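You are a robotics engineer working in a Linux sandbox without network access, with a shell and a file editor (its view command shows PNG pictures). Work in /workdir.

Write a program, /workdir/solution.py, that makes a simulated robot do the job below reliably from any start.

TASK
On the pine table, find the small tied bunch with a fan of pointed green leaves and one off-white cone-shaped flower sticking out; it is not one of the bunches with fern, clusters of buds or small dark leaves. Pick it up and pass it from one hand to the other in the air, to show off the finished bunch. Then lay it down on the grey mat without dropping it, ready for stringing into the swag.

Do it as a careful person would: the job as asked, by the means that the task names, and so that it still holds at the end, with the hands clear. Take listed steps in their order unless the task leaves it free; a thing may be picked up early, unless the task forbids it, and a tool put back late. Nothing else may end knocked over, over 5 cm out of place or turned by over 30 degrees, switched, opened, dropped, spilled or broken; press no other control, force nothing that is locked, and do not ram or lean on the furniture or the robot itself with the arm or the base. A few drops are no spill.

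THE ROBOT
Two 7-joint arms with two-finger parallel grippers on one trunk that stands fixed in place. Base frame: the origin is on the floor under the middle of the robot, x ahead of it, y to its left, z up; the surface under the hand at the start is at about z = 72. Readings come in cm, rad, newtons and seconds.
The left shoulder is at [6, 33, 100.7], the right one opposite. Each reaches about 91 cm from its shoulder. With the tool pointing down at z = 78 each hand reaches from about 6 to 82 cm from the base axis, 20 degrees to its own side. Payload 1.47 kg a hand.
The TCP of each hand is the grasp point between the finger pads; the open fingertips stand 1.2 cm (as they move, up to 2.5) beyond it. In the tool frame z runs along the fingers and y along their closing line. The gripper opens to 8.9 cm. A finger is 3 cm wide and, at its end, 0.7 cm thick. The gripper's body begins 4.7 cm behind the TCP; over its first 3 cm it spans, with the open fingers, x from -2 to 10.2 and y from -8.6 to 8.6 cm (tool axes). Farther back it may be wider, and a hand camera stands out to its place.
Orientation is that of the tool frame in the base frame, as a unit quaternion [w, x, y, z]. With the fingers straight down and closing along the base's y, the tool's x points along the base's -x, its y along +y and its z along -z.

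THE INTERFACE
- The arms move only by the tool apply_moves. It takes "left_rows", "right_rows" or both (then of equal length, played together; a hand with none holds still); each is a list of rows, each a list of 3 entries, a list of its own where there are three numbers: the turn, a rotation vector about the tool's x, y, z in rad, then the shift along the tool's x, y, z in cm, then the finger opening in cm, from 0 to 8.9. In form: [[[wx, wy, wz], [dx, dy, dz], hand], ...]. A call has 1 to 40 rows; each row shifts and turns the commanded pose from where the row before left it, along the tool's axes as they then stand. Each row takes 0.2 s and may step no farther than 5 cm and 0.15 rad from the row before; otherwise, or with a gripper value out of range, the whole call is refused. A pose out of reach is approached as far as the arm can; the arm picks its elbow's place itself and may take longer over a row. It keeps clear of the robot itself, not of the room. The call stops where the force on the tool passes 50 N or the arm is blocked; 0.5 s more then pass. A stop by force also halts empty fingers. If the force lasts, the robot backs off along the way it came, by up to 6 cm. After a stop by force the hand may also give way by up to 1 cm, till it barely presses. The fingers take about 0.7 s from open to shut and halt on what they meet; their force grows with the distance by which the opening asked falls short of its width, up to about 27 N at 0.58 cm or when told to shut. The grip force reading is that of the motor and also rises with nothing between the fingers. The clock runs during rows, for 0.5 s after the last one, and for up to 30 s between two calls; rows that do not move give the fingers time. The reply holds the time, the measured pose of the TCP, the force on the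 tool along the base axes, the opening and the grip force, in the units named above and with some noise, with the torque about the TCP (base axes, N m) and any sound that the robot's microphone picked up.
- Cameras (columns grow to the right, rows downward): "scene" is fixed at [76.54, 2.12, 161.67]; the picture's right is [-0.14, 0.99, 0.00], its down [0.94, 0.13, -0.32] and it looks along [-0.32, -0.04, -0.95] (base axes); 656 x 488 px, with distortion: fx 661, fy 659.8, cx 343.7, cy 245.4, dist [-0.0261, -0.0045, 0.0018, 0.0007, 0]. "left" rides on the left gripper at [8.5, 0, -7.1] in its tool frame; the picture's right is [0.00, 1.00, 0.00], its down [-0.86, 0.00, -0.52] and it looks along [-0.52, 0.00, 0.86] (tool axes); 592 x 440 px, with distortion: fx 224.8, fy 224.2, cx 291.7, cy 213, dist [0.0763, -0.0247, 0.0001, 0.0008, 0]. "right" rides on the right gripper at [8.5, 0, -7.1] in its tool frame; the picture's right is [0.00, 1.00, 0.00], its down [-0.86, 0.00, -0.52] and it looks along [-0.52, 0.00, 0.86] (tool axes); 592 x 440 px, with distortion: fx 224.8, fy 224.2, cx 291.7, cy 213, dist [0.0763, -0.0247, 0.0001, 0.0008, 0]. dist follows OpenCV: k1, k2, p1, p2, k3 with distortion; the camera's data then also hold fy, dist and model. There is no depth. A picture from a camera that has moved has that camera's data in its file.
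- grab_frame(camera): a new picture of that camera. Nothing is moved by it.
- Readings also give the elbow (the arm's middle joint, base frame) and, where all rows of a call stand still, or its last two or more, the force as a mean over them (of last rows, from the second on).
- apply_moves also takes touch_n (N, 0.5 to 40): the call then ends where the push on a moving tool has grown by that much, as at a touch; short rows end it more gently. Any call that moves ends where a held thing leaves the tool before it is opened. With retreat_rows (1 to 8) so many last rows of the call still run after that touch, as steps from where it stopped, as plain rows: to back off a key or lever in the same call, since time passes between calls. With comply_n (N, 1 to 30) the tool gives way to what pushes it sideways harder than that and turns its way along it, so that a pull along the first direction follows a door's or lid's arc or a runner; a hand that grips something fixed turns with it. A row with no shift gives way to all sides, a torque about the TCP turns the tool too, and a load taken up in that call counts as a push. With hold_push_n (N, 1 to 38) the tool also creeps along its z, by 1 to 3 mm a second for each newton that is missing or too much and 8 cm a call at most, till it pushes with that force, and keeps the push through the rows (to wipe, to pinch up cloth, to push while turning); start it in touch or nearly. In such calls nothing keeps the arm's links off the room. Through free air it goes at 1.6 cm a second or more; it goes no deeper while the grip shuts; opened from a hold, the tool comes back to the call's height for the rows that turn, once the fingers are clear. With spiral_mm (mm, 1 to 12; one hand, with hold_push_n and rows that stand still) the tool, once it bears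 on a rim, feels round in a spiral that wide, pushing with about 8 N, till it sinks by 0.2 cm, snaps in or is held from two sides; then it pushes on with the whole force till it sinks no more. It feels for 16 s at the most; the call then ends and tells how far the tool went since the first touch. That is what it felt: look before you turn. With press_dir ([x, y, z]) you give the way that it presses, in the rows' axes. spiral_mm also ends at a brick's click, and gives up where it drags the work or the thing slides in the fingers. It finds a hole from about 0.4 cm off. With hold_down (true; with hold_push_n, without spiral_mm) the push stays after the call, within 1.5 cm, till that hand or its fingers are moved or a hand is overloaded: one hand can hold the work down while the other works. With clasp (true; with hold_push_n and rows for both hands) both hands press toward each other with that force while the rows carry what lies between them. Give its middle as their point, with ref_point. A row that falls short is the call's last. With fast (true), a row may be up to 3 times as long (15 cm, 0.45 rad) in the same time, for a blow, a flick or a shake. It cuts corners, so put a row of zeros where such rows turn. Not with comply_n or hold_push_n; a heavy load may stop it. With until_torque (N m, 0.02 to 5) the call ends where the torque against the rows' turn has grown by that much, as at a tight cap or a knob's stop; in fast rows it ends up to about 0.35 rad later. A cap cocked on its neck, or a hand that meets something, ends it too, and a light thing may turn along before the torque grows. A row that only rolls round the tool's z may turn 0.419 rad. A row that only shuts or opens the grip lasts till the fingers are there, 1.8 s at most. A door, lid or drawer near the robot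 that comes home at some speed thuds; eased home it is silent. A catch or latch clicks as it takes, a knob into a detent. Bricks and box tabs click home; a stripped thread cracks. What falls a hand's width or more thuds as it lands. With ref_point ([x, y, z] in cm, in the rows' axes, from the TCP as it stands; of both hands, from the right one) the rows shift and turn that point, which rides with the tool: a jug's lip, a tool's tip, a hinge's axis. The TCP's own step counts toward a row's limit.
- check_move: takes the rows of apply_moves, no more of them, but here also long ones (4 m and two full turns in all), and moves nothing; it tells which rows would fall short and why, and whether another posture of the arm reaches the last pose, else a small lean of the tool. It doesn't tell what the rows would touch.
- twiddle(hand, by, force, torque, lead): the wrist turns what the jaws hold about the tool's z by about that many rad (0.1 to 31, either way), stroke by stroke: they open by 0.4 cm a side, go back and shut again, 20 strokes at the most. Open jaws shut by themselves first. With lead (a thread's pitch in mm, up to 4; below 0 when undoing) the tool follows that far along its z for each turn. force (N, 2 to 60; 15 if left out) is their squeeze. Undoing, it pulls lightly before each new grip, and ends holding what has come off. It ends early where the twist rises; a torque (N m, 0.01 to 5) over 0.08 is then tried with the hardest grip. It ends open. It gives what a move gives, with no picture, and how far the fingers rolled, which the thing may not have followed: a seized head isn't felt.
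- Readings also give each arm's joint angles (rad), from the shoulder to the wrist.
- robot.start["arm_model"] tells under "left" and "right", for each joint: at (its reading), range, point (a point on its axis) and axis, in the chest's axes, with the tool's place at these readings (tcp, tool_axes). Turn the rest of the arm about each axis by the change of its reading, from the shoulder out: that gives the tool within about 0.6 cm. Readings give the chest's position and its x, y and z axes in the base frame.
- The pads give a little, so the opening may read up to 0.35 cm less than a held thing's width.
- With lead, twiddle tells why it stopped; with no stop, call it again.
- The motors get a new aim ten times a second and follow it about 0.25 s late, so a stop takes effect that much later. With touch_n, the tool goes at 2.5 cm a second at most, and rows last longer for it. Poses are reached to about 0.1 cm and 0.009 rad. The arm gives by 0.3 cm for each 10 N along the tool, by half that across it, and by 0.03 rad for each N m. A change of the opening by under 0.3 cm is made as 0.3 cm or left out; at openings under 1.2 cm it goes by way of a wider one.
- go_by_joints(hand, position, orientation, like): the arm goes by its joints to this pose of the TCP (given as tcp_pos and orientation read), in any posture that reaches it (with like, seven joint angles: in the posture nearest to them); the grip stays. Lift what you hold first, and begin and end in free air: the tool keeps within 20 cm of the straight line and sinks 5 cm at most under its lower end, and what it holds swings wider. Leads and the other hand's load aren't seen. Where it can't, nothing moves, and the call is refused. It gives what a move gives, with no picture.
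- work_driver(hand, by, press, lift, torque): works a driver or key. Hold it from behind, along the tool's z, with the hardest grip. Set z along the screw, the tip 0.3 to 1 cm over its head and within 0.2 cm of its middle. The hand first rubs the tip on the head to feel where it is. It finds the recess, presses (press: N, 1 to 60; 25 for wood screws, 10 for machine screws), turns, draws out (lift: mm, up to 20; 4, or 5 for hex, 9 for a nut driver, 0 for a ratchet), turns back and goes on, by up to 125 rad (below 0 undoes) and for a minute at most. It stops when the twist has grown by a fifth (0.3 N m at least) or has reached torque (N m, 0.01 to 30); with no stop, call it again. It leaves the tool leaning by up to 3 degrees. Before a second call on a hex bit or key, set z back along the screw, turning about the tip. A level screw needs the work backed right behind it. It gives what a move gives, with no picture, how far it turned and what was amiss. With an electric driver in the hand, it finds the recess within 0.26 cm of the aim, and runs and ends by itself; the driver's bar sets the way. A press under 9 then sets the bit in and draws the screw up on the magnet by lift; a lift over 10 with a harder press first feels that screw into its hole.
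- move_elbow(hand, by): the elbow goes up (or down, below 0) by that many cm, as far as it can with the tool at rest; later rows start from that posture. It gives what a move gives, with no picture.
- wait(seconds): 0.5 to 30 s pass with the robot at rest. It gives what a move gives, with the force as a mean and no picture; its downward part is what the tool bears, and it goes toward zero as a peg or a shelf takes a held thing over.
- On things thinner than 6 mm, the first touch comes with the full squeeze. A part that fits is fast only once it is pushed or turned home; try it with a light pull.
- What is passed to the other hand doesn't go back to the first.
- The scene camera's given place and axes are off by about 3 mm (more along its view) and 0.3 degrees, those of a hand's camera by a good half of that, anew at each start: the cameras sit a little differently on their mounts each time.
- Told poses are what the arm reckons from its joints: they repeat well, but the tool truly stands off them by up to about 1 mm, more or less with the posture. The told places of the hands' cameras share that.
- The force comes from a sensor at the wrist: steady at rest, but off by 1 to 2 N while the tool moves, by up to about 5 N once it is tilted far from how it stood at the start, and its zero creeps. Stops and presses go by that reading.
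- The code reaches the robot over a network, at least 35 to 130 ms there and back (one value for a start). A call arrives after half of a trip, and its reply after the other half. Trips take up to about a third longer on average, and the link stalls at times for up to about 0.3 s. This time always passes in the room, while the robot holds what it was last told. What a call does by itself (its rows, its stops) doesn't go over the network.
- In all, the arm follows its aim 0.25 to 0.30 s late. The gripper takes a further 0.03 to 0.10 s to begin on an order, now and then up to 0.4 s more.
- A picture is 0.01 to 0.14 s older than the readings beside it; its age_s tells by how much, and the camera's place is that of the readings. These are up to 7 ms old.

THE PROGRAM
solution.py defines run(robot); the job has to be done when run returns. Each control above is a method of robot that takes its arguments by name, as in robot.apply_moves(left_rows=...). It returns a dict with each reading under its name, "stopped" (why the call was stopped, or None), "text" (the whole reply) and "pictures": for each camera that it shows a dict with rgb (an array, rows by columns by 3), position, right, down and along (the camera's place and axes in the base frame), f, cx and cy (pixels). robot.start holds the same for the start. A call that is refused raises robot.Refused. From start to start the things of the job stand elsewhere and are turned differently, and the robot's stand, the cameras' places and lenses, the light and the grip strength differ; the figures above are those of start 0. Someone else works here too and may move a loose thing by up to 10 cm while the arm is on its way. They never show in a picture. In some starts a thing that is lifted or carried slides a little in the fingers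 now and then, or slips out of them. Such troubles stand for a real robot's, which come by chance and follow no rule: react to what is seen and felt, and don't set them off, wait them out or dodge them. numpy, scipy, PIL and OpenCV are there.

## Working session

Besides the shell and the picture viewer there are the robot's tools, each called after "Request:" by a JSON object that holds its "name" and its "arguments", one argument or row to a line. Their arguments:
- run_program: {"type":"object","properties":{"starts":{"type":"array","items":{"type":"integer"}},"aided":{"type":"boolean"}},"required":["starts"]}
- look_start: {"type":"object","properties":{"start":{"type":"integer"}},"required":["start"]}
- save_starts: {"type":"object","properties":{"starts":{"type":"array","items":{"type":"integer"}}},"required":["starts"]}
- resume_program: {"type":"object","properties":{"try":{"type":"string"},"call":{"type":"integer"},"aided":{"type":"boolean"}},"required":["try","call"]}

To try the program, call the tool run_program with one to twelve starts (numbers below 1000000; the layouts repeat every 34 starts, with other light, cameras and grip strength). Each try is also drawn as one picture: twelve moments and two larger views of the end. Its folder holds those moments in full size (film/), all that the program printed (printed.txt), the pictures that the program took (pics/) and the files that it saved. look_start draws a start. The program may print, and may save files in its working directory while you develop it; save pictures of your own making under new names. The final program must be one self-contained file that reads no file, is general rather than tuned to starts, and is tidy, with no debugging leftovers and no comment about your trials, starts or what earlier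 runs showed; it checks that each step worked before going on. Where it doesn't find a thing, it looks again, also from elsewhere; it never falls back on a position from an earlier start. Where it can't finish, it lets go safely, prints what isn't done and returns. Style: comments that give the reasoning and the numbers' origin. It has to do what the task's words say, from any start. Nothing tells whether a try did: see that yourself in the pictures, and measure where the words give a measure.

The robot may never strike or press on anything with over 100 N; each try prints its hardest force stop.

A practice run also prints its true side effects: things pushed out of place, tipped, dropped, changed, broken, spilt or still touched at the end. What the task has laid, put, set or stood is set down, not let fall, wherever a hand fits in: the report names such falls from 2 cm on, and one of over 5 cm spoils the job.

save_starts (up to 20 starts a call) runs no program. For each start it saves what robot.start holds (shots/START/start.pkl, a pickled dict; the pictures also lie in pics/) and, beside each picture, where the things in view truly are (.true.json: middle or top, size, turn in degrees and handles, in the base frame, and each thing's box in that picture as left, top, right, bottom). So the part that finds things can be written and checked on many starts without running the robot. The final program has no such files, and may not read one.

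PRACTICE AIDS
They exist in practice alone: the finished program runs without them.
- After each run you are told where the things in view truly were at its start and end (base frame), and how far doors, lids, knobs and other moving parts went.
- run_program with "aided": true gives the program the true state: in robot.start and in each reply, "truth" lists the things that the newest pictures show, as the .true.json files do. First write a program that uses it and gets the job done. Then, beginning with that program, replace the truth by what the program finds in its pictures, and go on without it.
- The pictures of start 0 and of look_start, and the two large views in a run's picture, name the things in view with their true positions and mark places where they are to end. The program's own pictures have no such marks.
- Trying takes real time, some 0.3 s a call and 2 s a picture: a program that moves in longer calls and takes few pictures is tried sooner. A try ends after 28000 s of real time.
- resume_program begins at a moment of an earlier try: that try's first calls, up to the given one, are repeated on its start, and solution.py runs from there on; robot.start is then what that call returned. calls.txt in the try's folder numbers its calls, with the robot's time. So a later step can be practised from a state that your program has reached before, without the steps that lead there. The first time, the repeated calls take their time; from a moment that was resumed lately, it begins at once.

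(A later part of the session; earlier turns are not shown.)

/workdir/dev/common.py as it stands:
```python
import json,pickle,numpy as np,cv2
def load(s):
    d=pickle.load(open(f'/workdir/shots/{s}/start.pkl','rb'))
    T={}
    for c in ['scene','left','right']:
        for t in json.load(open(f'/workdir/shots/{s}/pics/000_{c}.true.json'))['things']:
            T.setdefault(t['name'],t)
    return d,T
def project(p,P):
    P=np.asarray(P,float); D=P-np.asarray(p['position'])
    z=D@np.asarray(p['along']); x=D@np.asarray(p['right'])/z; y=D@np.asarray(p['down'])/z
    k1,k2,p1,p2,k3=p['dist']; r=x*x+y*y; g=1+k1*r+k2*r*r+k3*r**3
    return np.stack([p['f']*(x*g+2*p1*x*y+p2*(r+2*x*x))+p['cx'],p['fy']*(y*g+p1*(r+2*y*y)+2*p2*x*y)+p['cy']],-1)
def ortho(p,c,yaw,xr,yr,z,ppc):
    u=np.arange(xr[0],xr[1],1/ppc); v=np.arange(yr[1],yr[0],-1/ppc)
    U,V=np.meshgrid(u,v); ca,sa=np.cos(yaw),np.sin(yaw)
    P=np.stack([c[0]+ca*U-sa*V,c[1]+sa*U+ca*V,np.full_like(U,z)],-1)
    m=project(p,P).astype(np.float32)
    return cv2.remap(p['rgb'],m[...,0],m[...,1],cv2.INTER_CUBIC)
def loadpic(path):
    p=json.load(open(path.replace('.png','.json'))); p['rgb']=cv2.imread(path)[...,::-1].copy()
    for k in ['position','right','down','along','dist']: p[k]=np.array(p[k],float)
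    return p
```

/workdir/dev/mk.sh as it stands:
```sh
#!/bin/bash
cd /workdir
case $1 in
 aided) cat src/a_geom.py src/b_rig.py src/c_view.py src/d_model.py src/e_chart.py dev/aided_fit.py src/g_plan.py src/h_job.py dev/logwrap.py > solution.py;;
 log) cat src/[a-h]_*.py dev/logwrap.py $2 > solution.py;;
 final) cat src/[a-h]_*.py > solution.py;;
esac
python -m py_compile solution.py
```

```bash
cd /workdir; cat src/a_geom.py src/c_view.py src/e_chart.py; cat dev/logwrap.py
```

```text
"""Pick up the bunch with the cone-shaped flower, pass it to the other hand in the air and lay it on the grey mat.

The bunch has two firm handles about 13 cm apart: its flower and its tie. One hand takes the flower from above and
holds the bunch level over the table, and the other takes the tie. So both hands point down and have room beside
each other, and the bunch never has to be tipped.

The cameras give no depth. The bunch is therefore measured by fitting a model of its leaves to the green in the
pictures. That is done anew before each grip and before laying down, since things may be moved or slide in the fingers.

Lengths are in cm, forces in N and angles in rad; only a grip's lean and roll and a spray's bend are in degrees.
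A pose is a 4 x 4 matrix, in the base frame unless something else is said.
"""
import collections
import contextlib
import itertools

import cv2
import numpy as np
from scipy.spatial.transform import Rotation

HANDS = ("left", "right")
CAMERAS = ("scene", "left", "right")
UP = np.array([0.0, 0.0, 1.0])

# From the robot's description.
TABLE_Z = 72.0      # the table's top
TIP = 2.48          # how far the shut fingertips stand beyond the TCP
FINGER_HALF = 1.5   # half the width of a finger
OPEN = 8.9          # the widest opening
MAX_ROWS = 40       # the most rows in one call


class Retry(Exception):
    """A step didn't work: let go, look again and go on from what is seen."""


class Unfinished(Exception):
    """The job can't be finished."""


# ---------------------------------------------------------------------------------------------------- geometry

def unit(v):
    v = np.asarray(v, float)
    return v / np.linalg.norm(v, axis=-1, keepdims=True)


def pose(shift=(0, 0, 0), turn=(0, 0, 0)):
    """The pose with this place and this rotation vector."""
    T = np.eye(4)
    T[:3, :3] = Rotation.from_rotvec(np.array(turn, float)).as_matrix()
    T[:3, 3] = shift
    return T


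def place(T, points):
    """Where points that are given in the frame T are."""
    return np.asarray(points, float) @ T[:3, :3].T + T[:3, 3]


def inverse(T):
    return np.linalg.inv(T)


def turn_of(T):
    return Rotation.from_matrix(T[:3, :3]).as_rotvec()


def yaw_of(T):
    return np.arctan2(T[1, 0], T[0, 0])


def bearing_of(v):
    return np.arctan2(v[1], v[0])


def wrap(angle):
    return (angle + np.pi) % (2 * np.pi) - np.pi


def raised(T, height):
    return pose(UP * height) @ T


def apart(A, B):
    """The distance and the angle between two poses."""
    return np.linalg.norm(A[:3, 3] - B[:3, 3]), np.linalg.norm(turn_of(inverse(A) @ B))


def ramp(value, zero, one):
    """0 at `zero`, 1 at `one`, straight between them and flat beyond."""
    return np.clip((value - zero) / (one - zero), 0, 1)


def box(low, high):
    """The eight corners of a box."""
    return np.array(list(itertools.product(*zip(low, high))), float)


def grid(x0, x1, y0, y1, cell, z=0.0):
    """Points on a level rectangle, as rows (y) by columns (x) by 3."""
    x, y = np.meshgrid(np.arange(x0, x1 + cell / 2, cell), np.arange(y0, y1 + cell / 2, cell))
    return np.stack([x, y, np.full_like(x, z)], -1)


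def depth_in(polygon, points):
    """How far points lie inside a polygon, seen from above; below 0 outside it."""
    polygon = np.ascontiguousarray(polygon[:, :2], np.float32)
    depths = [cv2.pointPolygonTest(polygon, (float(p[0]), float(p[1])), True) for p in np.reshape(points, (-1, 3))]
    return np.reshape(depths, np.shape(points)[:-1])


def sweep(start, goal, step, step_turn, pivot=(0, 0, 0), long_way=False):
    """Tool poses from start to goal, at most `step` and `step_turn` apart; the tool's point `pivot` goes straight.

    The turn is split into a tilt and a turn about the vertical, so that a level thing stays level; the latter may
    go the long way round, for the sake of the wrist's range. The speed eases in and out, which spares the grip.
    """
    a, b = place(start, pivot), place(goal, pivot)
    change = goal @ inverse(start)
    yaw = np.arctan2(change[1, 0] - change[0, 1], change[0, 0] + change[1, 1])
    tilt = turn_of(pose(turn=-yaw * UP) @ change)
    if long_way:
        yaw -= np.sign(yaw) * 2 * np.pi
    angle = abs(yaw) + np.linalg.norm(tilt)
    length = np.linalg.norm(b - a) + angle * np.linalg.norm(pivot)
    n = int(np.ceil(max(length / step, angle / step_turn, 1)))
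    speed = np.minimum(1, np.minimum(np.arange(1, n + 3), np.arange(n + 2, 0, -1)) / 3) if n > 2 else np.ones(n)
    path = []
    for t in np.cumsum(speed) / speed.sum():
        T = pose(turn=t * yaw * UP) @ pose(turn=t * tilt) @ start
        T[:3, 3] = a + t * (b - a) - T[:3, :3] @ pivot
        path.append(T)
    return path


# ---------------------------------------------------------------------------------------------------- pictures

# A picture's layers: any leaf; the blue-green of the fan's leaves; grey or white (mat, flower); wood; not hidden.
GREEN, TEAL, PALE, PINE, SEEN = range(5)


class View:
    """A picture with its camera, sorted into layers from 0 to 1. What the robot hides counts neither way."""

    def __init__(self, picture, solids):
        self.origin = np.array(picture["position"], float)
        self.axes = np.array([picture["right"], picture["down"], picture["along"]], float)
        self.focal = np.array([picture["f"], picture.get("fy", picture["f"])])
        self.middle = np.array([picture["cx"], picture["cy"]])
        self.dist = picture.get("dist", [0] * 5)
        # Shares of the brightness hold in shade and under any exposure; the 25 keeps the grain of black parts out.
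        # Leaves have over 0.1 of excess green and the rest next to none. Pine is 0.15 to 0.3 warm, grey is about 0,
        # the reddish floor over 0.36. Each ramp spans the gap between two of these, so a colour cast does little.
        r, g, b = cv2.split(cv2.GaussianBlur(np.asarray(picture["rgb"], np.float32), (0, 0), 0.7))
        total = r + g + b + 25
        excess, warm = (2 * g - r - b) / total, (r - b) / total
        green = ramp(excess, 0.04, 0.10)
        teal = green * ramp(warm, 0.02, -0.03)
        pale = (1 - green) * ramp(warm, 0.12, 0.04) * ramp(total, 180, 280)
        pine = (1 - green) * ramp(warm, 0.11, 0.15) * ramp(warm, 0.36, 0.30) * ramp(total, 130, 200)
        seen = np.ones(total.shape, np.uint8)
        for solid in solids:
            rays = (solid - self.origin) @ self.axes.T
            if (rays[:, 2] > 1).any():
                rays[:, 2] = np.maximum(rays[:, 2], 0.5)
                cv2.fillConvexPoly(seen, cv2.convexHull(self.pixels(rays).astype(np.int32)), 0)
        self.layers = [(layer * seen).astype(np.float32) for layer in (green, teal, pale, pine, 1)]

    def pixels(self, rays):
        """OpenCV's lens model. The radius is capped at the picture's corners, since the polynomial folds back."""
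        x, y = rays[..., 0] / rays[..., 2], rays[..., 1] / rays[..., 2]
        k1, k2, p1, p2, k3 = self.dist
        r2 = np.minimum(x * x + y * y, 3.0)
        gain = 1 + r2 * (k1 + r2 * (k2 + r2 * k3))
        u = x * gain + 2 * p1 * x * y + p2 * (r2 + 2 * x * x)
        v = y * gain + 2 * p2 * x * y + p1 * (r2 + 2 * y * y)
        return np.stack([u, v], -1) * self.focal + self.middle

    def project(self, points):
        """The pixels of points; those beside or behind the camera are put outside the picture."""
        rays = (points - self.origin) @ self.axes.T
        ahead = rays[..., 2:] > 0.4 * np.linalg.norm(rays, axis=-1, keepdims=True)
        return np.where(ahead, self.pixels(np.where(ahead, rays, 1)), -10).astype(np.float32)

    def sample(self, points, layers):
        pixels = self.project(points)
        return np.array([cv2.remap(self.layers[i], pixels, None, cv2.INTER_LINEAR) for i in layers])


# ---------------------------------------------------------------------------------------------------- finding things

CELL = 0.5      # of the plan view: about three pixels of the scene camera


def shared(mask):
    """Weights that add up to 1, so that a score is a share of the area."""
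    return mask / np.sum(mask)


class Chart:
    """A plan view of all that is in reach, put together from pictures as if everything lay at the height z."""

    def __init__(self, views, z):
        self.points = grid(0, 110, -90, 75, CELL, z)
        total = 0
        for view in views:
            # Pixels per cm on the table: a far or slanting view with fewer than 5 counts less.
            rays = self.points - view.origin
            detail = view.focal[0] * np.abs(rays[..., 2]) / (rays ** 2).sum(-1)
            total = total + view.sample(self.points, range(5)) * np.minimum(1, detail / 5) ** 2
        self.layers = (total / np.maximum(total[SEEN], 0.1)).astype(np.float32)

    def match(self, stamp, angles, allowed=True):
        """The best score and pose of a stamp (a square of weights for each layer) over all places and these turns."""
        best = (-np.inf, None)
        size = next(iter(stamp.values())).shape
        for angle in angles:
            turn = cv2.getRotationMatrix2D((size[0] // 2, size[1] // 2), -np.degrees(angle), 1)
            score = sum(cv2.filter2D(self.layers[i], -1, cv2.warpAffine(np.float32(weights), turn, size),
                                     borderType=cv2.BORDER_CONSTANT) for i, weights in stamp.items())
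            score = np.where(allowed, score, -1)
            at = np.unravel_index(score.argmax(), score.shape)
            if score[at] > best[0]:
                best = score[at], pose(self.points[at], angle * UP)
        return best


def find_mat(views):
    """The mat's pose and a score up to 1, for a grey rectangle of its size with wood all round it.

    The strip along the rim counts threefold, as it fixes the place. Leaves may lie on either side of the rim, so
    they count half. What is hidden counts a little, so that a hand over the mat doesn't push the match aside.
    """
    outside = (np.abs(grid(-18, 18, -18, 18, CELL)[..., :2]) - MAT_HALF).max(-1)
    inner = shared((outside < -0.3) * np.where(outside > -2.5, 3.0, 1.0))
    ring = shared((outside > 0.3) & (outside < 2.5))
    stamp = {PALE: inner - ring, PINE: ring - inner, GREEN: 0.5 * (inner + ring), SEEN: -0.25 * (inner + ring)}
    score, mat = Chart(views, MAT_Z).match(stamp, np.radians(np.arange(0, 180, 5)))
    return mat, score / 1.5


class Table:
    """How far each point lies inside the table's edge, and where its wood is bare.

    The top is taken as the convex hull of the wood that adjoins the mat. Only wood within 70 cm of the mat counts,
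    and thin bridges are cut, since other furniture may have the same colour.
    """

    def __init__(self, views, mat):
        chart = Chart(views, TABLE_Z)
        self.points = chart.points
        from_mat = np.linalg.norm(self.points - mat[:3, 3], axis=-1)
        pine = np.uint8((chart.layers[PINE] > 0.7) & (from_mat < 70))
        pine = cv2.morphologyEx(pine, cv2.MORPH_OPEN, np.ones((5, 5)))
        by_mat = from_mat < 14
        labels = cv2.connectedComponents(pine | by_mat.astype(np.uint8))[1]
        joined = np.uint8(labels == labels[by_mat][0])
        top = np.zeros_like(pine)
        cv2.fillConvexPoly(top, cv2.convexHull(cv2.findNonZero(joined & pine)), 1)
        inward, outward = (cv2.distanceTransform(mask, cv2.DIST_L2, 5) for mask in (top, 1 - top))
        self.inside = CELL * (inward - outward)
        self.bare = (chart.layers[PINE] > 0.5) & (top > 0)

    def at(self, layer, points):
        cells = np.round((np.asarray(points)[..., :2] - self.points[0, 0, :2]) / CELL).astype(int)
        cells = np.clip(cells, 0, np.array(layer.shape[::-1]) - 1)
        return layer[cells[..., 1], cells[..., 0]]

    def vacate(self, bunch):
        """Count the place where the bunch itself lies as bare."""
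        self.bare |= (depth_in(place(bunch, RIM), self.points) > -1.5) & (self.inside > 0)

    def clutter(self, bunch):
        """The share of the bunch's footprint that isn't bare wood at this pose; inf if it reaches the edge."""
        under = place(bunch, FOOTPRINT)
        return np.mean(~self.at(self.bare, under)) if self.at(self.inside, under).min() > 1 else np.inf


def search_bunch(views, table):
    """The likeliest (score up to 1, pose) of the bunch lying face up, and the same for face down.

    The stamp asks for what tells this bunch from the others: green in its shape and none round it, a blue-green
    fan, and one pale flower at the end of the long stalk. The bunch may stick out over the table's edge.
    """
    points = grid(-13, 13, -13, 13, CELL) + MIDDLE
    depth = (FOLIAGE[:, 3] - np.linalg.norm(points[..., None, :2] - FOLIAGE[:, :2], axis=-1)).max(-1)
    to_cone = np.linalg.norm(points - CONE - (0.9, 0, 0), axis=-1)      # the flower's base is green, its end white
    leaves, cone = shared(depth > 0), shared(to_cone < 1.4)
    fan = shared((depth > 0) & (np.linalg.norm(points - FAN, axis=-1) < 4))
    ring = shared((depth < -0.6) & (depth > -2.5) & (to_cone > 2))
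    stamp = {GREEN: 0.4 * leaves - 0.7 * ring, TEAL: 0.2 * fan, PALE: 0.2 * cone, PINE: 0.2 * ring - 0.1 * cone}
    mirrored = {i: weights[::-1] for i, weights in stamp.items()}
    chart, found = Chart(views, LYING_Z + 0.6), []      # the leaves lie about 0.6 cm above the tie
    for roll, shape in ((0, stamp), (np.pi, mirrored)):
        score, spot = chart.match(shape, np.radians(np.arange(0, 360, 10)), table.inside > -8)
        found.append((score, raised(spot, -0.6) @ pose(turn=(roll, 0, 0)) @ pose(-MIDDLE)))
    return found


# ---------------- development logging (not part of the final program) ----------------
import pickle, traceback
np.set_printoptions(precision=2, suppress=True, linewidth=200)
_T, _LOG, _AX = {}, [], {'white hop spray': [-0.195, -0.974, -0.02], 'willow leaf spray': [-0.849, -0.534, -0.02], 'main spray': [-0.82, -0.576, -0.02]}
_F = open('trace.txt', 'w'); _print = print
def print(*a):
    _print(*a, file=_F, flush=True)
    if str(a[0]).startswith(('Not done', 'Trying')): _print(*a)
_NOW = {}
def _note(rep):
    tr = rep.get('truth')
    if tr is None: return
    _NOW.clear()
    for t in tr: _T[t['name']] = t; _NOW[t['name']] = t
def _true():
    if 'white hop bunch' not in _NOW: return None
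    A, W = [], []
    for k, v in _AX.items():
        u = _NOW.get(k + ' of the white hop bunch')
        if u and 'axis' in u: A.append(unit(v)); W.append(unit(u['axis']))
    if len(A) < 2 or 'white hop spray of the white hop bunch' not in _NOW: return None
    T = np.eye(4); T[:3, :3] = Rotation.align_vectors(W, A)[0].as_matrix(); T[:3, 3] = _NOW['white hop bunch']['centre']
    return T
_fit0, _Q = fit, []
def fit(*a):
    r = _fit0(*a); _Q.append(round(float(r[1]), 2)); return r
def _watch(f):
    def g(*a):
        _Q.clear(); r = f(*a); B = _true(); line = '     %s n=%d q=%s ' % (f.__name__, len(a[0]), _Q)
        if r is None: line += 'FIT none'
        elif B is not None:
            e = lambda P: (place(r, P) - place(B, P)) @ B[:3, :3]
            line += 'tie %s cone %s rot %s' % (e(BY_TIE.site), e(CONE), np.degrees(turn_of(inverse(B) @ r)).round(0))
            if moved(r, B) > 1.2: line += ' FIT off'
        print(line); return r
    return g
find_bunch, fit_lying, fit_held = _watch(find_bunch), _watch(fit_lying), _watch(fit_held)
def _show(D):
    return 'd%s rpy%s' % (D[:3, 3], Rotation.from_matrix(D[:3, :3]).as_euler('xyz', degrees=True).round(0))
class _Spy:
    def __init__(s, robot): s._r = robot; s.start = robot.start; s.Refused = robot.Refused; s.job = None; s.n = 0; s.last = None; s.mat = None; _note(robot.start)
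    def __getattr__(s, name):
        f = getattr(s._r, name)
        def call(**kw):
            try: rep = f(**kw)
            except s.Refused as e:
                print('   REFUSED', name, e); raise
            s.n += 1; _note(rep); B = _true(); j = s.job
            who = '/'.join(fr.name for fr in traceback.extract_stack() if fr.filename.endswith('solution.py') and fr.name not in ('run', 'do', 'call', '<listcomp>', 'follow', '_run0'))
            if name == 'grab_frame':
                p = dict(rep['pictures'][kw['camera']]); p.pop('rgb')
                _LOG.append(dict(n=s.n, cam=kw['camera'], pic=p, who=who, readings={k: v for k, v in j.rig.readings.items() if k.startswith(('left_', 'right_'))}, true=B, holder=j.holder, held=j.held,
                                 mat=_T.get('silicone glue mat'), now=[_T.get(k + ' of the white hop bunch', {}).get('now') for k in _AX]))
            elif name == 'check_move':
                if 'every row' not in rep['text']: print('   check', rep['text'][:200])
            else:
                hand = kw.get('hand') or ('left' if 'left_rows' in kw else 'right')
                line = '%3d %5.1f %s %-34s %s op %.2f/%.2f' % (s.n, rep['time'], hand[0], who, np.array(rep[hand + '_tcp_pos']), rep['left_opening'], rep['right_opening'])
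                if B is not None:
                    if j.holder:
                        w, x, y, z = rep[j.holder + '_orientation']; G = pose(rep[j.holder + '_tcp_pos'], Rotation.from_quat([x, y, z, w]).as_rotvec())
                        H = inverse(G) @ B
                        if s.last is not None and s.last[0] == j.holder and moved(s.last[1], H) > 0.45: line += ' SLID ' + _show(inverse(s.last[1]) @ H)
                        s.last = (j.holder, H)
                    else:
                        if s.last is not None and s.last[0] is None and moved(s.last[1], B) > 0.45: line += ' MOVED ' + _show(inverse(s.last[1]) @ B)
                        s.last = (None, B)
                    m = _T.get('silicone glue mat')
                    if m:
                        if s.mat is not None and np.linalg.norm(np.subtract(m['centre'], s.mat)) > 0.35: line += ' MAT %s' % np.subtract(m['centre'], s.mat)
                        s.mat = m['centre']
                now = [_NOW.get(k + ' of the white hop bunch', {}).get('now') for k in _AX]
                if rep.get('truth') and None not in now and (min(now) < -2.9 or max(now) > 2.6): line += ' BENT %s' % now
                if 'pull' in who: line += ' F%s' % np.array(rep[hand + '_wrist_force'])
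                if rep['stopped']: line += ' STOP ' + rep['stopped'].split('): ')[-1][:50]
                print(line)
            return rep
        return call
_run0, _init0 = run, Job.__init__
def _init(self, robot):
    robot.job = self; _init0(self, robot)
Job.__init__ = _init
def run(robot):
    try: _run0(_Spy(robot))
    finally: pickle.dump(dict(log=_LOG, start={k: v for k, v in robot.start.items() if k != 'pictures'}), open('log.pkl', 'wb'))
```

View /workdir/runs/022_start22/film.png

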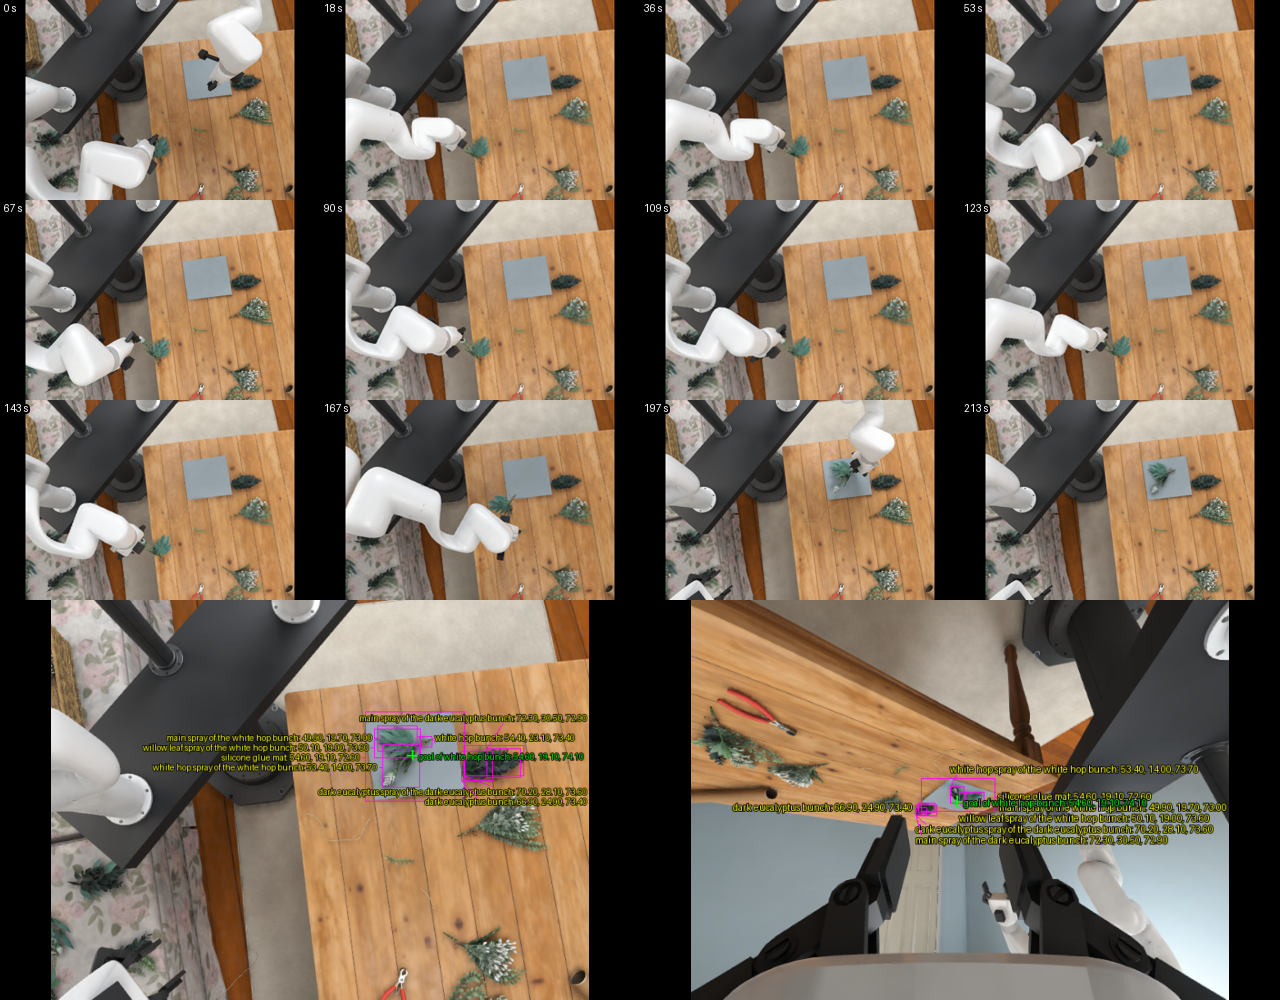

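```bash
cd /workdir; dev/mk.sh log; cat src/b_rig.py | sed -n 95,181p
```

```text
        return reply["stopped"]

    def tool(self, hand):
        w, x, y, z = self.readings[hand + "_orientation"]
        return pose(self.readings[hand + "_tcp_pos"], Rotation.from_quat([x, y, z, w]).as_rotvec())

    def joints(self, hand):
        return self.readings[hand + "_joint angles"]

    def opening(self, hand):
        return self.readings[hand + "_opening"]

    def is_at(self, hand, goal, within=0.5):
        """Poses are reached to 0.1 cm and 0.01 rad; five times that means that the arm fell short."""
        shift, turn = apart(self.tool(hand), goal)
        return shift < within and turn < within / 10

    def rows(self, hand, path):
        steps = [inverse(a) @ b for a, b in zip([self.tool(hand)] + path, path)]
        return [[turn_of(step).tolist(), step[:3, 3].tolist(), float(self.asked[hand])] for step in steps]

    def reaches(self, hand, path):
        """Ask the robot whether it can follow the path, thinned out to one call's rows."""
        rows = self.rows(hand, path[::-1][::len(path) // MAX_ROWS + 1][::-1])
        return hand + " hand would fall short" not in self.robot.check_move(**{hand + "_rows": rows})

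    def follow(self, hand, path, **options):
        """Go along the path as far as it can be followed. Returns why the robot stopped, or None."""
        for i in range(0, len(path), MAX_ROWS):
            part = path[i:i + MAX_ROWS]
            stopped = self.note(self.robot.apply_moves(**{hand + "_rows": self.rows(hand, part)}, **options))
            if stopped or not self.is_at(hand, part[-1]):
                return stopped
        return None

    def move(self, hand, goal, step=3.0, **options):
        """Go straight to a pose, by `step` in each row of 0.2 s (a row may take 5 cm and 0.15 rad)."""
        return self.follow(hand, sweep(self.tool(hand), goal, step, 0.12), **options)

    def rise(self, hand, height, step=3.0):
        return self.move(hand, raised(self.tool(hand), height), step)

    def swing(self, hand, goal):
        """Go to a pose by the joints, into the posture that was planned for it. Tells whether the hand got there."""
        joints = self.arms[hand].posture(goal)[1]
        if joints is None:
            return False
        x, y, z, w = Rotation.from_matrix(goal[:3, :3]).as_quat().tolist()
        try:
            self.note(self.robot.go_by_joints(hand=hand, position=goal[:3, 3].tolist(), orientation=[w, x, y, z],
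                                              like=joints.tolist()))
        except self.robot.Refused:
            return False
        return self.is_at(hand, goal, 1.0)

    def grip(self, hand, opening):
        """Open or shut the fingers, give them one more row to settle, and return the opening that they reached."""
        self.asked[hand] = opening
        self.note(self.robot.apply_moves(**{hand + "_rows": [[[0, 0, 0], [0, 0, 0], float(opening)]] * 2}))
        return self.opening(hand)

    def solids(self, camera):
        """Convex point sets round all of the robot that may hide something from this camera.

        The sizes are those of the gripper's description and of its outline in the pictures, with a few mm to spare.
        """
        ball = unit([corner for corner in itertools.product((-1, 0, 1), repeat=3) if any(corner)])
        solids = []
        for hand in HANDS:
            tool, half = self.tool(hand), self.opening(hand) / 2
            tip = np.interp(2 * half, (3, 5, 7, OPEN), (TIP, 2.3, 1.9, 1.3))    # the fingers draw back as they open
            finger = [(half - 0.15, tip + 0.2), (half + 1, tip + 0.2), (half - 0.15, tip - 6.5), (half + 2.4, tip - 4)]
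            knuckle = [(half, tip - 5), (half + 2.6, tip - 4), (0.6 * half + 4.2, -6), (0, -9), (4.5, -9)]
            for side, part in itertools.product((-1, 1), (finger, knuckle)):
                solids.append(place(tool, [(x, side * y, z) for x in (-1.7, 1.7) for y, z in part]))
            solids.append(place(tool, box((-3.9, -5.2, -7.4 if hand == camera else -17), (3, 5.2, -4.6))))
            if hand != camera:
                # The hand's camera, the far side of the gripper's body, and the links as tubes of 7 cm radius.
                solids.append(place(tool, box((3, -2.4, -17), (11, 2.4, -4.6))))
                solids.append(place(tool, box((-7, -2.6, -13), (0, 2.6, -8))))
                points = self.arms[hand].forward(self.joints(hand))[1]
                chain = [points[0] - 25 * UP, *points[[0, 2, 3, 4]], *place(tool, [(0, 0, -32), (0, 0, -19)])]
                solids += [np.vstack([a + 7 * ball, b + 7 * ball]) for a, b in zip(chain, chain[1:])]
        return solids

    def look(self, camera):
        return View(self.robot.grab_frame(camera=camera)["pictures"][camera], self.solids(camera))
```

Request:
{"name": "run_program", "arguments": {
  "starts": [22],
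  "aided": true
}}

```text
start 22: the program ran to its end; ended at 204 s after 153 calls; force stops 0; side effects: none; picture: runs/023_start22/film.png
truly, at the start (base frame, cm): white hop bunch middle [61.2, -27.2, 72.6], turned -175.0 degrees; silicone glue mat middle [54.5, 19.1, 72.6], turned 135.0 degrees; white hop spray of the white hop bunch middle [52.2, -26.1, 72.6], turned to -2.4 degrees (shut 0.0, open 30.0); willow leaf spray of the white hop bunch middle [57.2, -22.8, 73.0], turned to -0.3 degrees (shut 0.0, open 30.0); main spray of the white hop bunch middle [58.0, -22.6, 72.6], turned to 2.0 degrees (shut 0.0, open 30.0); dark eucalyptus bunch middle [66.8, 25.0, 73.4], turned 135.0 degrees; dark eucalyptus spray of the dark eucalyptus bunch middle [70.1, 28.1, 73.6], turned to -2.0 degrees (shut 0.0, open 30.0); short piece of twine middle [51.2, -7.3, 72.1]; main spray of the dark eucalyptus bunch middle [72.3, 30.5, 72.9], turned to -0.0 degrees (shut 0.0, open 30.0); short fern sprig middle [67.2, -3.5, 72.2], turned 135.0 degrees; bead fern bunch middle [78.2, 16.3, 72.6], turned 135.0 degrees; white bud spray of the bead fern bunch middle [81.5, 21.0, 73.9], turned to -4.5 degrees (shut 0.0, open 30.0); bead fern spray of the bead fern bunch middle [83.9, 19.4, 73.1], turned to -3.1 degrees (shut 0.0, open 30.0); main spray of the bead fern bunch middle [86.0, 20.5, 72.6], turned to 1.1 degrees (shut 0.0, open 30.0); twine offcut middle [78.1, -6.7, 72.1]; wire nippers middle [84.0, -29.1, 72.5], turned 108.0 degrees
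truly, at the end (base frame, cm): white hop bunch middle [60.9, -26.9, 72.6], turned -174.0 degrees; silicone glue mat middle [54.5, 19.1, 72.6], turned 135.0 degrees; white hop spray of the white hop bunch middle [51.9, -25.8, 72.5], turned to -2.6 degrees (shut 0.0, open 30.0); willow leaf spray of the white hop bunch middle [56.9, -22.5, 73.0], turned to -0.4 degrees (shut 0.0, open 30.0); main spray of the white hop bunch middle [57.6, -22.4, 72.6], turned to 2.0 degrees (shut 0.0, open 30.0); short piece of twine middle [51.2, -7.3, 72.1]; short fern sprig middle [67.2, -3.5, 72.2], turned 135.0 degrees; twine offcut middle [78.1, -6.7, 72.1]; wire nippers middle [84.0, -29.1, 72.5], turned 108.0 degrees; dark eucalyptus spray of the dark eucalyptus bunch middle [70.1, 28.1, 73.6], turned to -2.0 degrees (shut 0.0, open 30.0); dark eucalyptus bunch middle [66.8, 25.0, 73.4], turned 135.0 degrees; nippers handle middle [86.9, -29.1, 72.6], turned to -0.0 degrees (shut 0.0, open 10.0); main spray of the dark eucalyptus bunch middle [72.3, 30.5, 72.9], turned to -0.0 degrees (shut 0.0, open 30.0)
truly, parts that move: white hop spray of the white hop bunch turns from 0 (shut) to 30 (open) degrees: -2.4 at the start, -2.7 to -1.4 on the way, -2.6 at the end; willow leaf spray of the white hop bunch turns from 0 (shut) to 30 (open) degrees: -0.3 at the start, -1.9 to 0.3 on the way, -0.4 at the end; main spray of the white hop bunch turns from 0 (shut) to 30 (open) degrees: 2 at the start, 1.3 to 2.1 on the way, 2 at the end; dark eucalyptus spray of the dark eucalyptus bunch turns from 0 (shut) to 30 (open) degrees: -2 at the start, -2 to -2 on the way, -2 at the end; main spray of the dark eucalyptus bunch turns from 0 (shut) to 30 (open) degrees: -0 at the start,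 -0 to -0 on the way, -0 at the end; white bud spray of the bead fern bunch turns from 0 (shut) to 30 (open) degrees: -4.5 at the start, -4.5 to -4.5 on the way, -4.5 at the end; bead fern spray of the bead fern bunch turns from 0 (shut) to 30 (open) degrees: -3.1 at the start, -3.1 to -3.1 on the way, -3.1 at the end; main spray of the bead fern bunch turns from 0 (shut) to 30 (open) degrees: 1.1 at the start, 1.1 to 1.1 on the way, 1.1 at the end
Trying again: the fingers didn't close on the flower
Trying again: the fingers didn't close on the flower
Trying again: the fingers didn't close on the flower
Trying again: the fingers didn't close on the flower
Trying again: the fingers didn't close on the flower
Trying again: the fingers didn't close on the flower
Trying again: the fingers didn't close on the flower
Trying again: the fingers didn't close on the flower
Trying again: the fingers didn't close on the flower
Trying again: the fingers didn't close on the flower
Not done: the bunch was not passed to the other hand or laid on the mat, because too many steps failed.
```

```bash
cd /workdir; head -60 runs/023_start22/trace.txt | cut -c1-200; ls runs/023_start22/pics | head -30
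```

```text
     find_bunch n=3 q=[0.84, 0.64] tie [ 0.23  0.19 -0.09] cone [0.15 0.12 0.65] rot [ 2. -4. -0.]
  1   7.0 l pick_up/stand_aside/travel/swing   [ 42.7   42.79 103.72] op 8.88/8.88
  2   8.0 r pick_up/grip                       [ 52.7  -24.42  95.92] op 8.88/8.88
  3  10.6 r pick_up/travel/swing               [ 48.07 -25.73  87.43] op 8.88/8.88
     fit_lying n=1 q=[0.87] tie [ 0.5   0.32 -0.02] cone [ 0.38 -0.01  0.63] rot [ 1. -3. -1.]
  5  12.3 r pick_up/move                       [ 47.8  -25.69  80.34] op 8.88/8.88
     fit_lying n=1 q=[0.85] tie [0.56 0.17 0.  ] cone [ 0.47 -0.02  0.61] rot [ 1. -3. -1.]
  7  14.0 r pick_up/take_flower/move           [ 47.67 -25.67  78.92] op 8.88/5.00
  8  16.8 r pick_up/take_flower/move           [ 47.73 -25.73  75.42] op 8.88/5.00
  9  18.2 r pick_up/take_flower/close_on/grip  [ 47.74 -25.74  75.45] op 8.88/1.68 MOVED d[-0.13 -0.39 -0.12] rpy[-9.  3.  3.]
 10  19.8 r pick_up/take_flower/close_on/grip  [ 47.75 -25.75  75.45] op 8.88/4.96 MOVED d[-0.12 -0.1   0.07] rpy[ 9. -3.  1.]
Trying again: the fingers didn't close on the flower
 11  20.8 l let_go/grip                        [ 42.71  42.78 103.73] op 8.88/4.96
 12  23.6 r let_go/rise/move                   [ 47.65 -25.73  92.  ] op 8.88/5.00
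 13  25.0 r let_go/grip                        [ 47.65 -25.73  92.  ] op 8.88/8.88
     find_bunch n=3 q=[0.78, 0.61] tie [ 0.39  0.15 -0.1 ] cone [ 0.29 -0.03  0.63] rot [ 1. -3. -1.]
 17  28.3 r pick_up/grip                       [ 47.65 -25.73  92.  ] op 8.88/8.88
 18  29.2 r pick_up/travel/swing               [ 47.99 -26.26  87.35] op 8.88/8.88
     fit_lying n=1 q=[0.87] tie [ 0.61  0.3  -0.02] cone [ 0.49 -0.02  0.62] rot [ 1. -3. -1.]
 20  30.9 r pick_up/move                       [ 47.86 -26.35  80.42] op 8.88/8.88
     fit_lying n=1 q=[0.86] tie [0.73 0.15 0.01] cone [ 0.62 -0.14  0.61] rot [ 1. -3. -1.]
 22  32.7 r pick_up/take_flower/move           [ 47.64 -26.15  78.93] op 8.88/4.96
 23  35.5 r pick_up/take_flower/move           [ 47.71 -26.22  75.44] op 8.88/4.96
 24  36.9 r pick_up/take_flower/close_on/grip  [ 47.69 -26.23  75.39] op 8.88/1.72 MOVED d[-0.05 -0.3  -0.01] rpy[-5.  2.  3.]
 25  38.4 r pick_up/take_flower/close_on/grip  [ 47.69 -26.19  75.4 ] op 8.88/5.00 MOVED d[-0. -0.  0.] rpy[ 4. -2.  0.]
Trying again: the fingers didn't close on the flower
 26  39.4 l let_go/grip                        [ 42.71  42.78 103.73] op 8.88/5.00
 27  42.1 r let_go/rise/move                   [ 47.75 -26.18  92.04] op 8.88/5.00
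 28  43.5 r let_go/grip                        [ 47.73 -26.19  91.96] op 8.88/8.88
     find_bunch n=3 q=[0.78, 0.61] tie [ 0.39  0.17 -0.11] cone [ 0.27 -0.15  0.61] rot [ 2. -3. -1.]
 32  46.5 r pick_up/grip                       [ 47.73 -26.19  91.96] op 8.88/8.88
 33  53.5 r pick_up/travel/swing               [ 48.07 -27.36  87.4 ] op 8.88/8.88
     fit_lying n=1 q=[0.87] tie [ 0.54  0.19 -0.05] cone [ 0.44 -0.02  0.6 ] rot [ 1. -3. -1.]
 35  55.2 r pick_up/move                       [ 47.95 -27.53  80.41] op 8.88/8.88
     fit_lying n=1 q=[0.86] tie [ 0.66  0.28 -0.04] cone [ 0.53 -0.13  0.56] rot [ 1. -3. -2.]
 37  56.9 r pick_up/take_flower/move           [ 47.97 -27.43  78.89] op 8.88/5.00
 38  59.7 r pick_up/take_flower/move           [ 47.9  -27.45  75.48] op 8.88/5.00
 39  61.1 r pick_up/take_flower/close_on/grip  [ 47.91 -27.45  75.48] op 8.88/0.00 MOVED d[-0.05 -0.11  0.39] rpy[-2.  6.  1.]
 40  62.5 r pick_up/take_flower/close_on/grip  [ 47.9  -27.45  75.48] op 8.88/5.04 MOVED d[-0.12 -0.34 -0.45] rpy[ 1. -6.  3.]
Trying again: the fingers didn't close on the flower
 41  63.5 l let_go/grip                        [ 42.71  42.78 103.73] op 8.88/5.04
 42  66.3 r let_go/rise/move                   [ 47.87 -27.43  91.89] op 8.88/5.04
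 43  67.7 r let_go/grip                        [ 47.87 -27.42  91.88] op 8.88/8.88
     find_bunch n=3 q=[0.77, 0.6] tie [ 0.48  0.25 -0.11] cone [0.37 0.02 0.66] rot [ 2. -4. -1.]
 47  70.7 r pick_up/grip                       [ 47.87 -27.42  91.88] op 8.88/8.88
 48  71.7 r pick_up/travel/swing               [ 48.27 -28.09  87.37] op 8.88/8.88
     fit_lying n=1 q=[0.86] tie [ 0.56  0.34 -0.05] cone [0.47 0.16 0.64] rot [ 2. -3. -1.]
 50  73.5 r pick_up/move                       [ 48.19 -28.29  80.38] op 8.88/8.88
     fit_lying n=1 q=[0.84] tie [ 0.82  0.39 -0.02] cone [0.71 0.11 0.61] rot [ 2. -3. -1.]
 52  75.1 r pick_up/take_flower/move           [ 48.22 -28.27  78.94] op 8.88/5.00
 53  77.9 r pick_up/take_flower/move           [ 48.07 -28.25  75.38] op 8.88/5.00
 54  79.3 r pick_up/take_flower/close_on/grip  [ 48.07 -28.25  75.4 ] op 8.88/0.00 MOVED d[-0.   -0.24  0.49] rpy[0. 6. 1.]
 55  80.7 r pick_up/take_flower/close_on/grip  [ 48.07 -28.25  75.4 ] op 8.88/5.04 MOVED d[ 0.12  0.11 -0.48] rpy[-0. -7. -1.]
Trying again: the fingers didn't close on the flower
 56  81.7 l let_go/grip                        [ 42.71  42.78 103.73] op 8.88/5.04
 57  84.5 r let_go/rise/move                   [ 48.06 -28.23  91.95] op 8.88/5.04
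 58  85.9 r let_go/grip                        [ 48.06 -28.22  91.95] op 8.88/8.84
     find_bunch n=3 q=[0.78, 0.63] tie [ 0.36  0.2  -0.13] cone [0.29 0.05 0.4 ] rot [ 2. -3. -1.]
 62  89.6 r pick_up/grip                       [ 48.06 -28.22  91.96] op 8.88/8.84
 63  90.6 r pick_up/travel/swing               [ 48.31 -28.15  87.38] op 8.88/8.84
000_left.json
000_left.png
000_right.json
000_right.png
000_scene.json
000_scene.png
005_right.json
005_right.png
008_right.json
008_right.png
018_scene.json
018_scene.png
019_left.json
019_left.png
020_right.json
020_right.png
023_right.json
023_right.png
026_right.json
026_right.png
036_scene.json
036_scene.png
037_left.json
037_left.png
038_right.json
038_right.png
042_right.json
042_right.png
044_right.json
044_right.png
```

Request:
{"name": "save_starts", "arguments": {
  "starts": [20,21,22,23,24,25,26,27,28,29,30,31,362,702,3422]
}}

```text
shots/20: start.pkl, pics/000_scene.true.json, pics/000_right.true.json, pics/000_left.true.json
shots/21: start.pkl, pics/000_scene.true.json, pics/000_right.true.json, pics/000_left.true.json
shots/22: start.pkl, pics/000_scene.true.json, pics/000_right.true.json, pics/000_left.true.json
shots/23: start.pkl, pics/000_scene.true.json, pics/000_right.true.json, pics/000_left.true.json
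shots/24: start.pkl, pics/000_scene.true.json, pics/000_right.true.json, pics/000_left.true.json
shots/25: start.pkl, pics/000_scene.true.json, pics/000_right.true.json, pics/000_left.true.json
shots/26: start.pkl, pics/000_scene.true.json, pics/000_right.true.json, pics/000_left.true.json
shots/27: start.pkl, pics/000_scene.true.json, pics/000_right.true.json, pics/000_left.true.json
shots/28: start.pkl, pics/000_scene.true.json, pics/000_right.true.json, pics/000_left.true.json
shots/29: start.pkl, pics/000_scene.true.json, pics/000_right.true.json, pics/000_left.true.json
shots/30: start.pkl, pics/000_scene.true.json, pics/000_right.true.json, pics/000_left.true.json
shots/31: start.pkl, pics/000_scene.true.json, pics/000_right.true.json, pics/000_left.true.json
shots/362: start.pkl, pics/000_scene.true.json, pics/000_right.true.json, pics/000_left.true.json
shots/702: start.pkl, pics/000_scene.true.json, pics/000_right.true.json, pics/000_left.true.json
shots/3422: start.pkl, pics/000_scene.true.json, pics/000_right.true.json, pics/000_left.true.json
```

```bash
cd /workdir; cat dev/t9.py; ls shots | tr '\n' ' '
```

```text
import sys,time,os,glob; sys.path.insert(0,'dev')
os.environ['OMP_NUM_THREADS']='1'
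for f in sorted(glob.glob('src/[a-g]_*.py')): exec(open(f).read())
from common import load
np.set_printoptions(precision=1,suppress=True,linewidth=200)
class R: pass
def one(s):
    d,T=load(s); r=R(); r.start=d; rig=Rig(r); vs=[View(d['pictures'][c],rig.solids(c)) for c in ['scene','left','right']]
    m=T.get('silicone glue mat'); b=T.get('white hop bunch')
    M,sc=find_mat(vs); line='%4d L%2d mat %.2f err %s'%(s,s%34,sc,M[:2,3]-m['centre'][:2] if m else None)
    if sc<0.6: return line+' NOMAT'
    tb=Table(vs,M); fits=[]
    for score,guess in search_bunch(vs,tb):
        B,ov=settle(vs,guess,M); fits.append((score+ov+0.03*np.sign(guess[2,2]),score,ov,B))
    me,score,ov,B=max(fits,key=lambda p:p[0]); line+=' merit %.2f (%.2f+%.2f) other %.2f area %d'%(me,score,ov,min(f[0] for f in fits),(tb.inside>0).sum()/4)
    if b:
        Bt=pose(b['centre'],np.radians(b['yaw'])*UP); line+=' moved %.1f true %s %d'%(np.linalg.norm(place(B,RIM)-place(Bt,RIM),axis=1).max(),np.array(b['centre'][:2]),b['yaw'])
    return line+(' LOW' if me<1.45 else '')
if __name__=='__main__':
    from multiprocessing import Pool
    cv2.setNumThreads(1)
    S=[int(a) for a in sys.argv[1:]] or sorted(int(x) for x in os.listdir('shots') if int(x)>33)
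    for l in Pool(4).imap(one,S): print(l)
0 1 10 11 12 13 14 15 16 17 18 19 2 20 21 22 23 24 25 26 27 28 29 3 30 31 340 3400 3401 3402 3403 3404 3405 3406 3407 3408 3409 341 3410 3411 3412 3413 3414 3415 3416 3417 3418 3419 342 3422 343 344 345 346 347 348 349 350 351 352 353 354 355 356 357 358 359 362 4 5 6 680 681 682 683 684 685 686 687 688 689 690 691 692 693 694 695 696 697 698 699 7 702 8 9 
```

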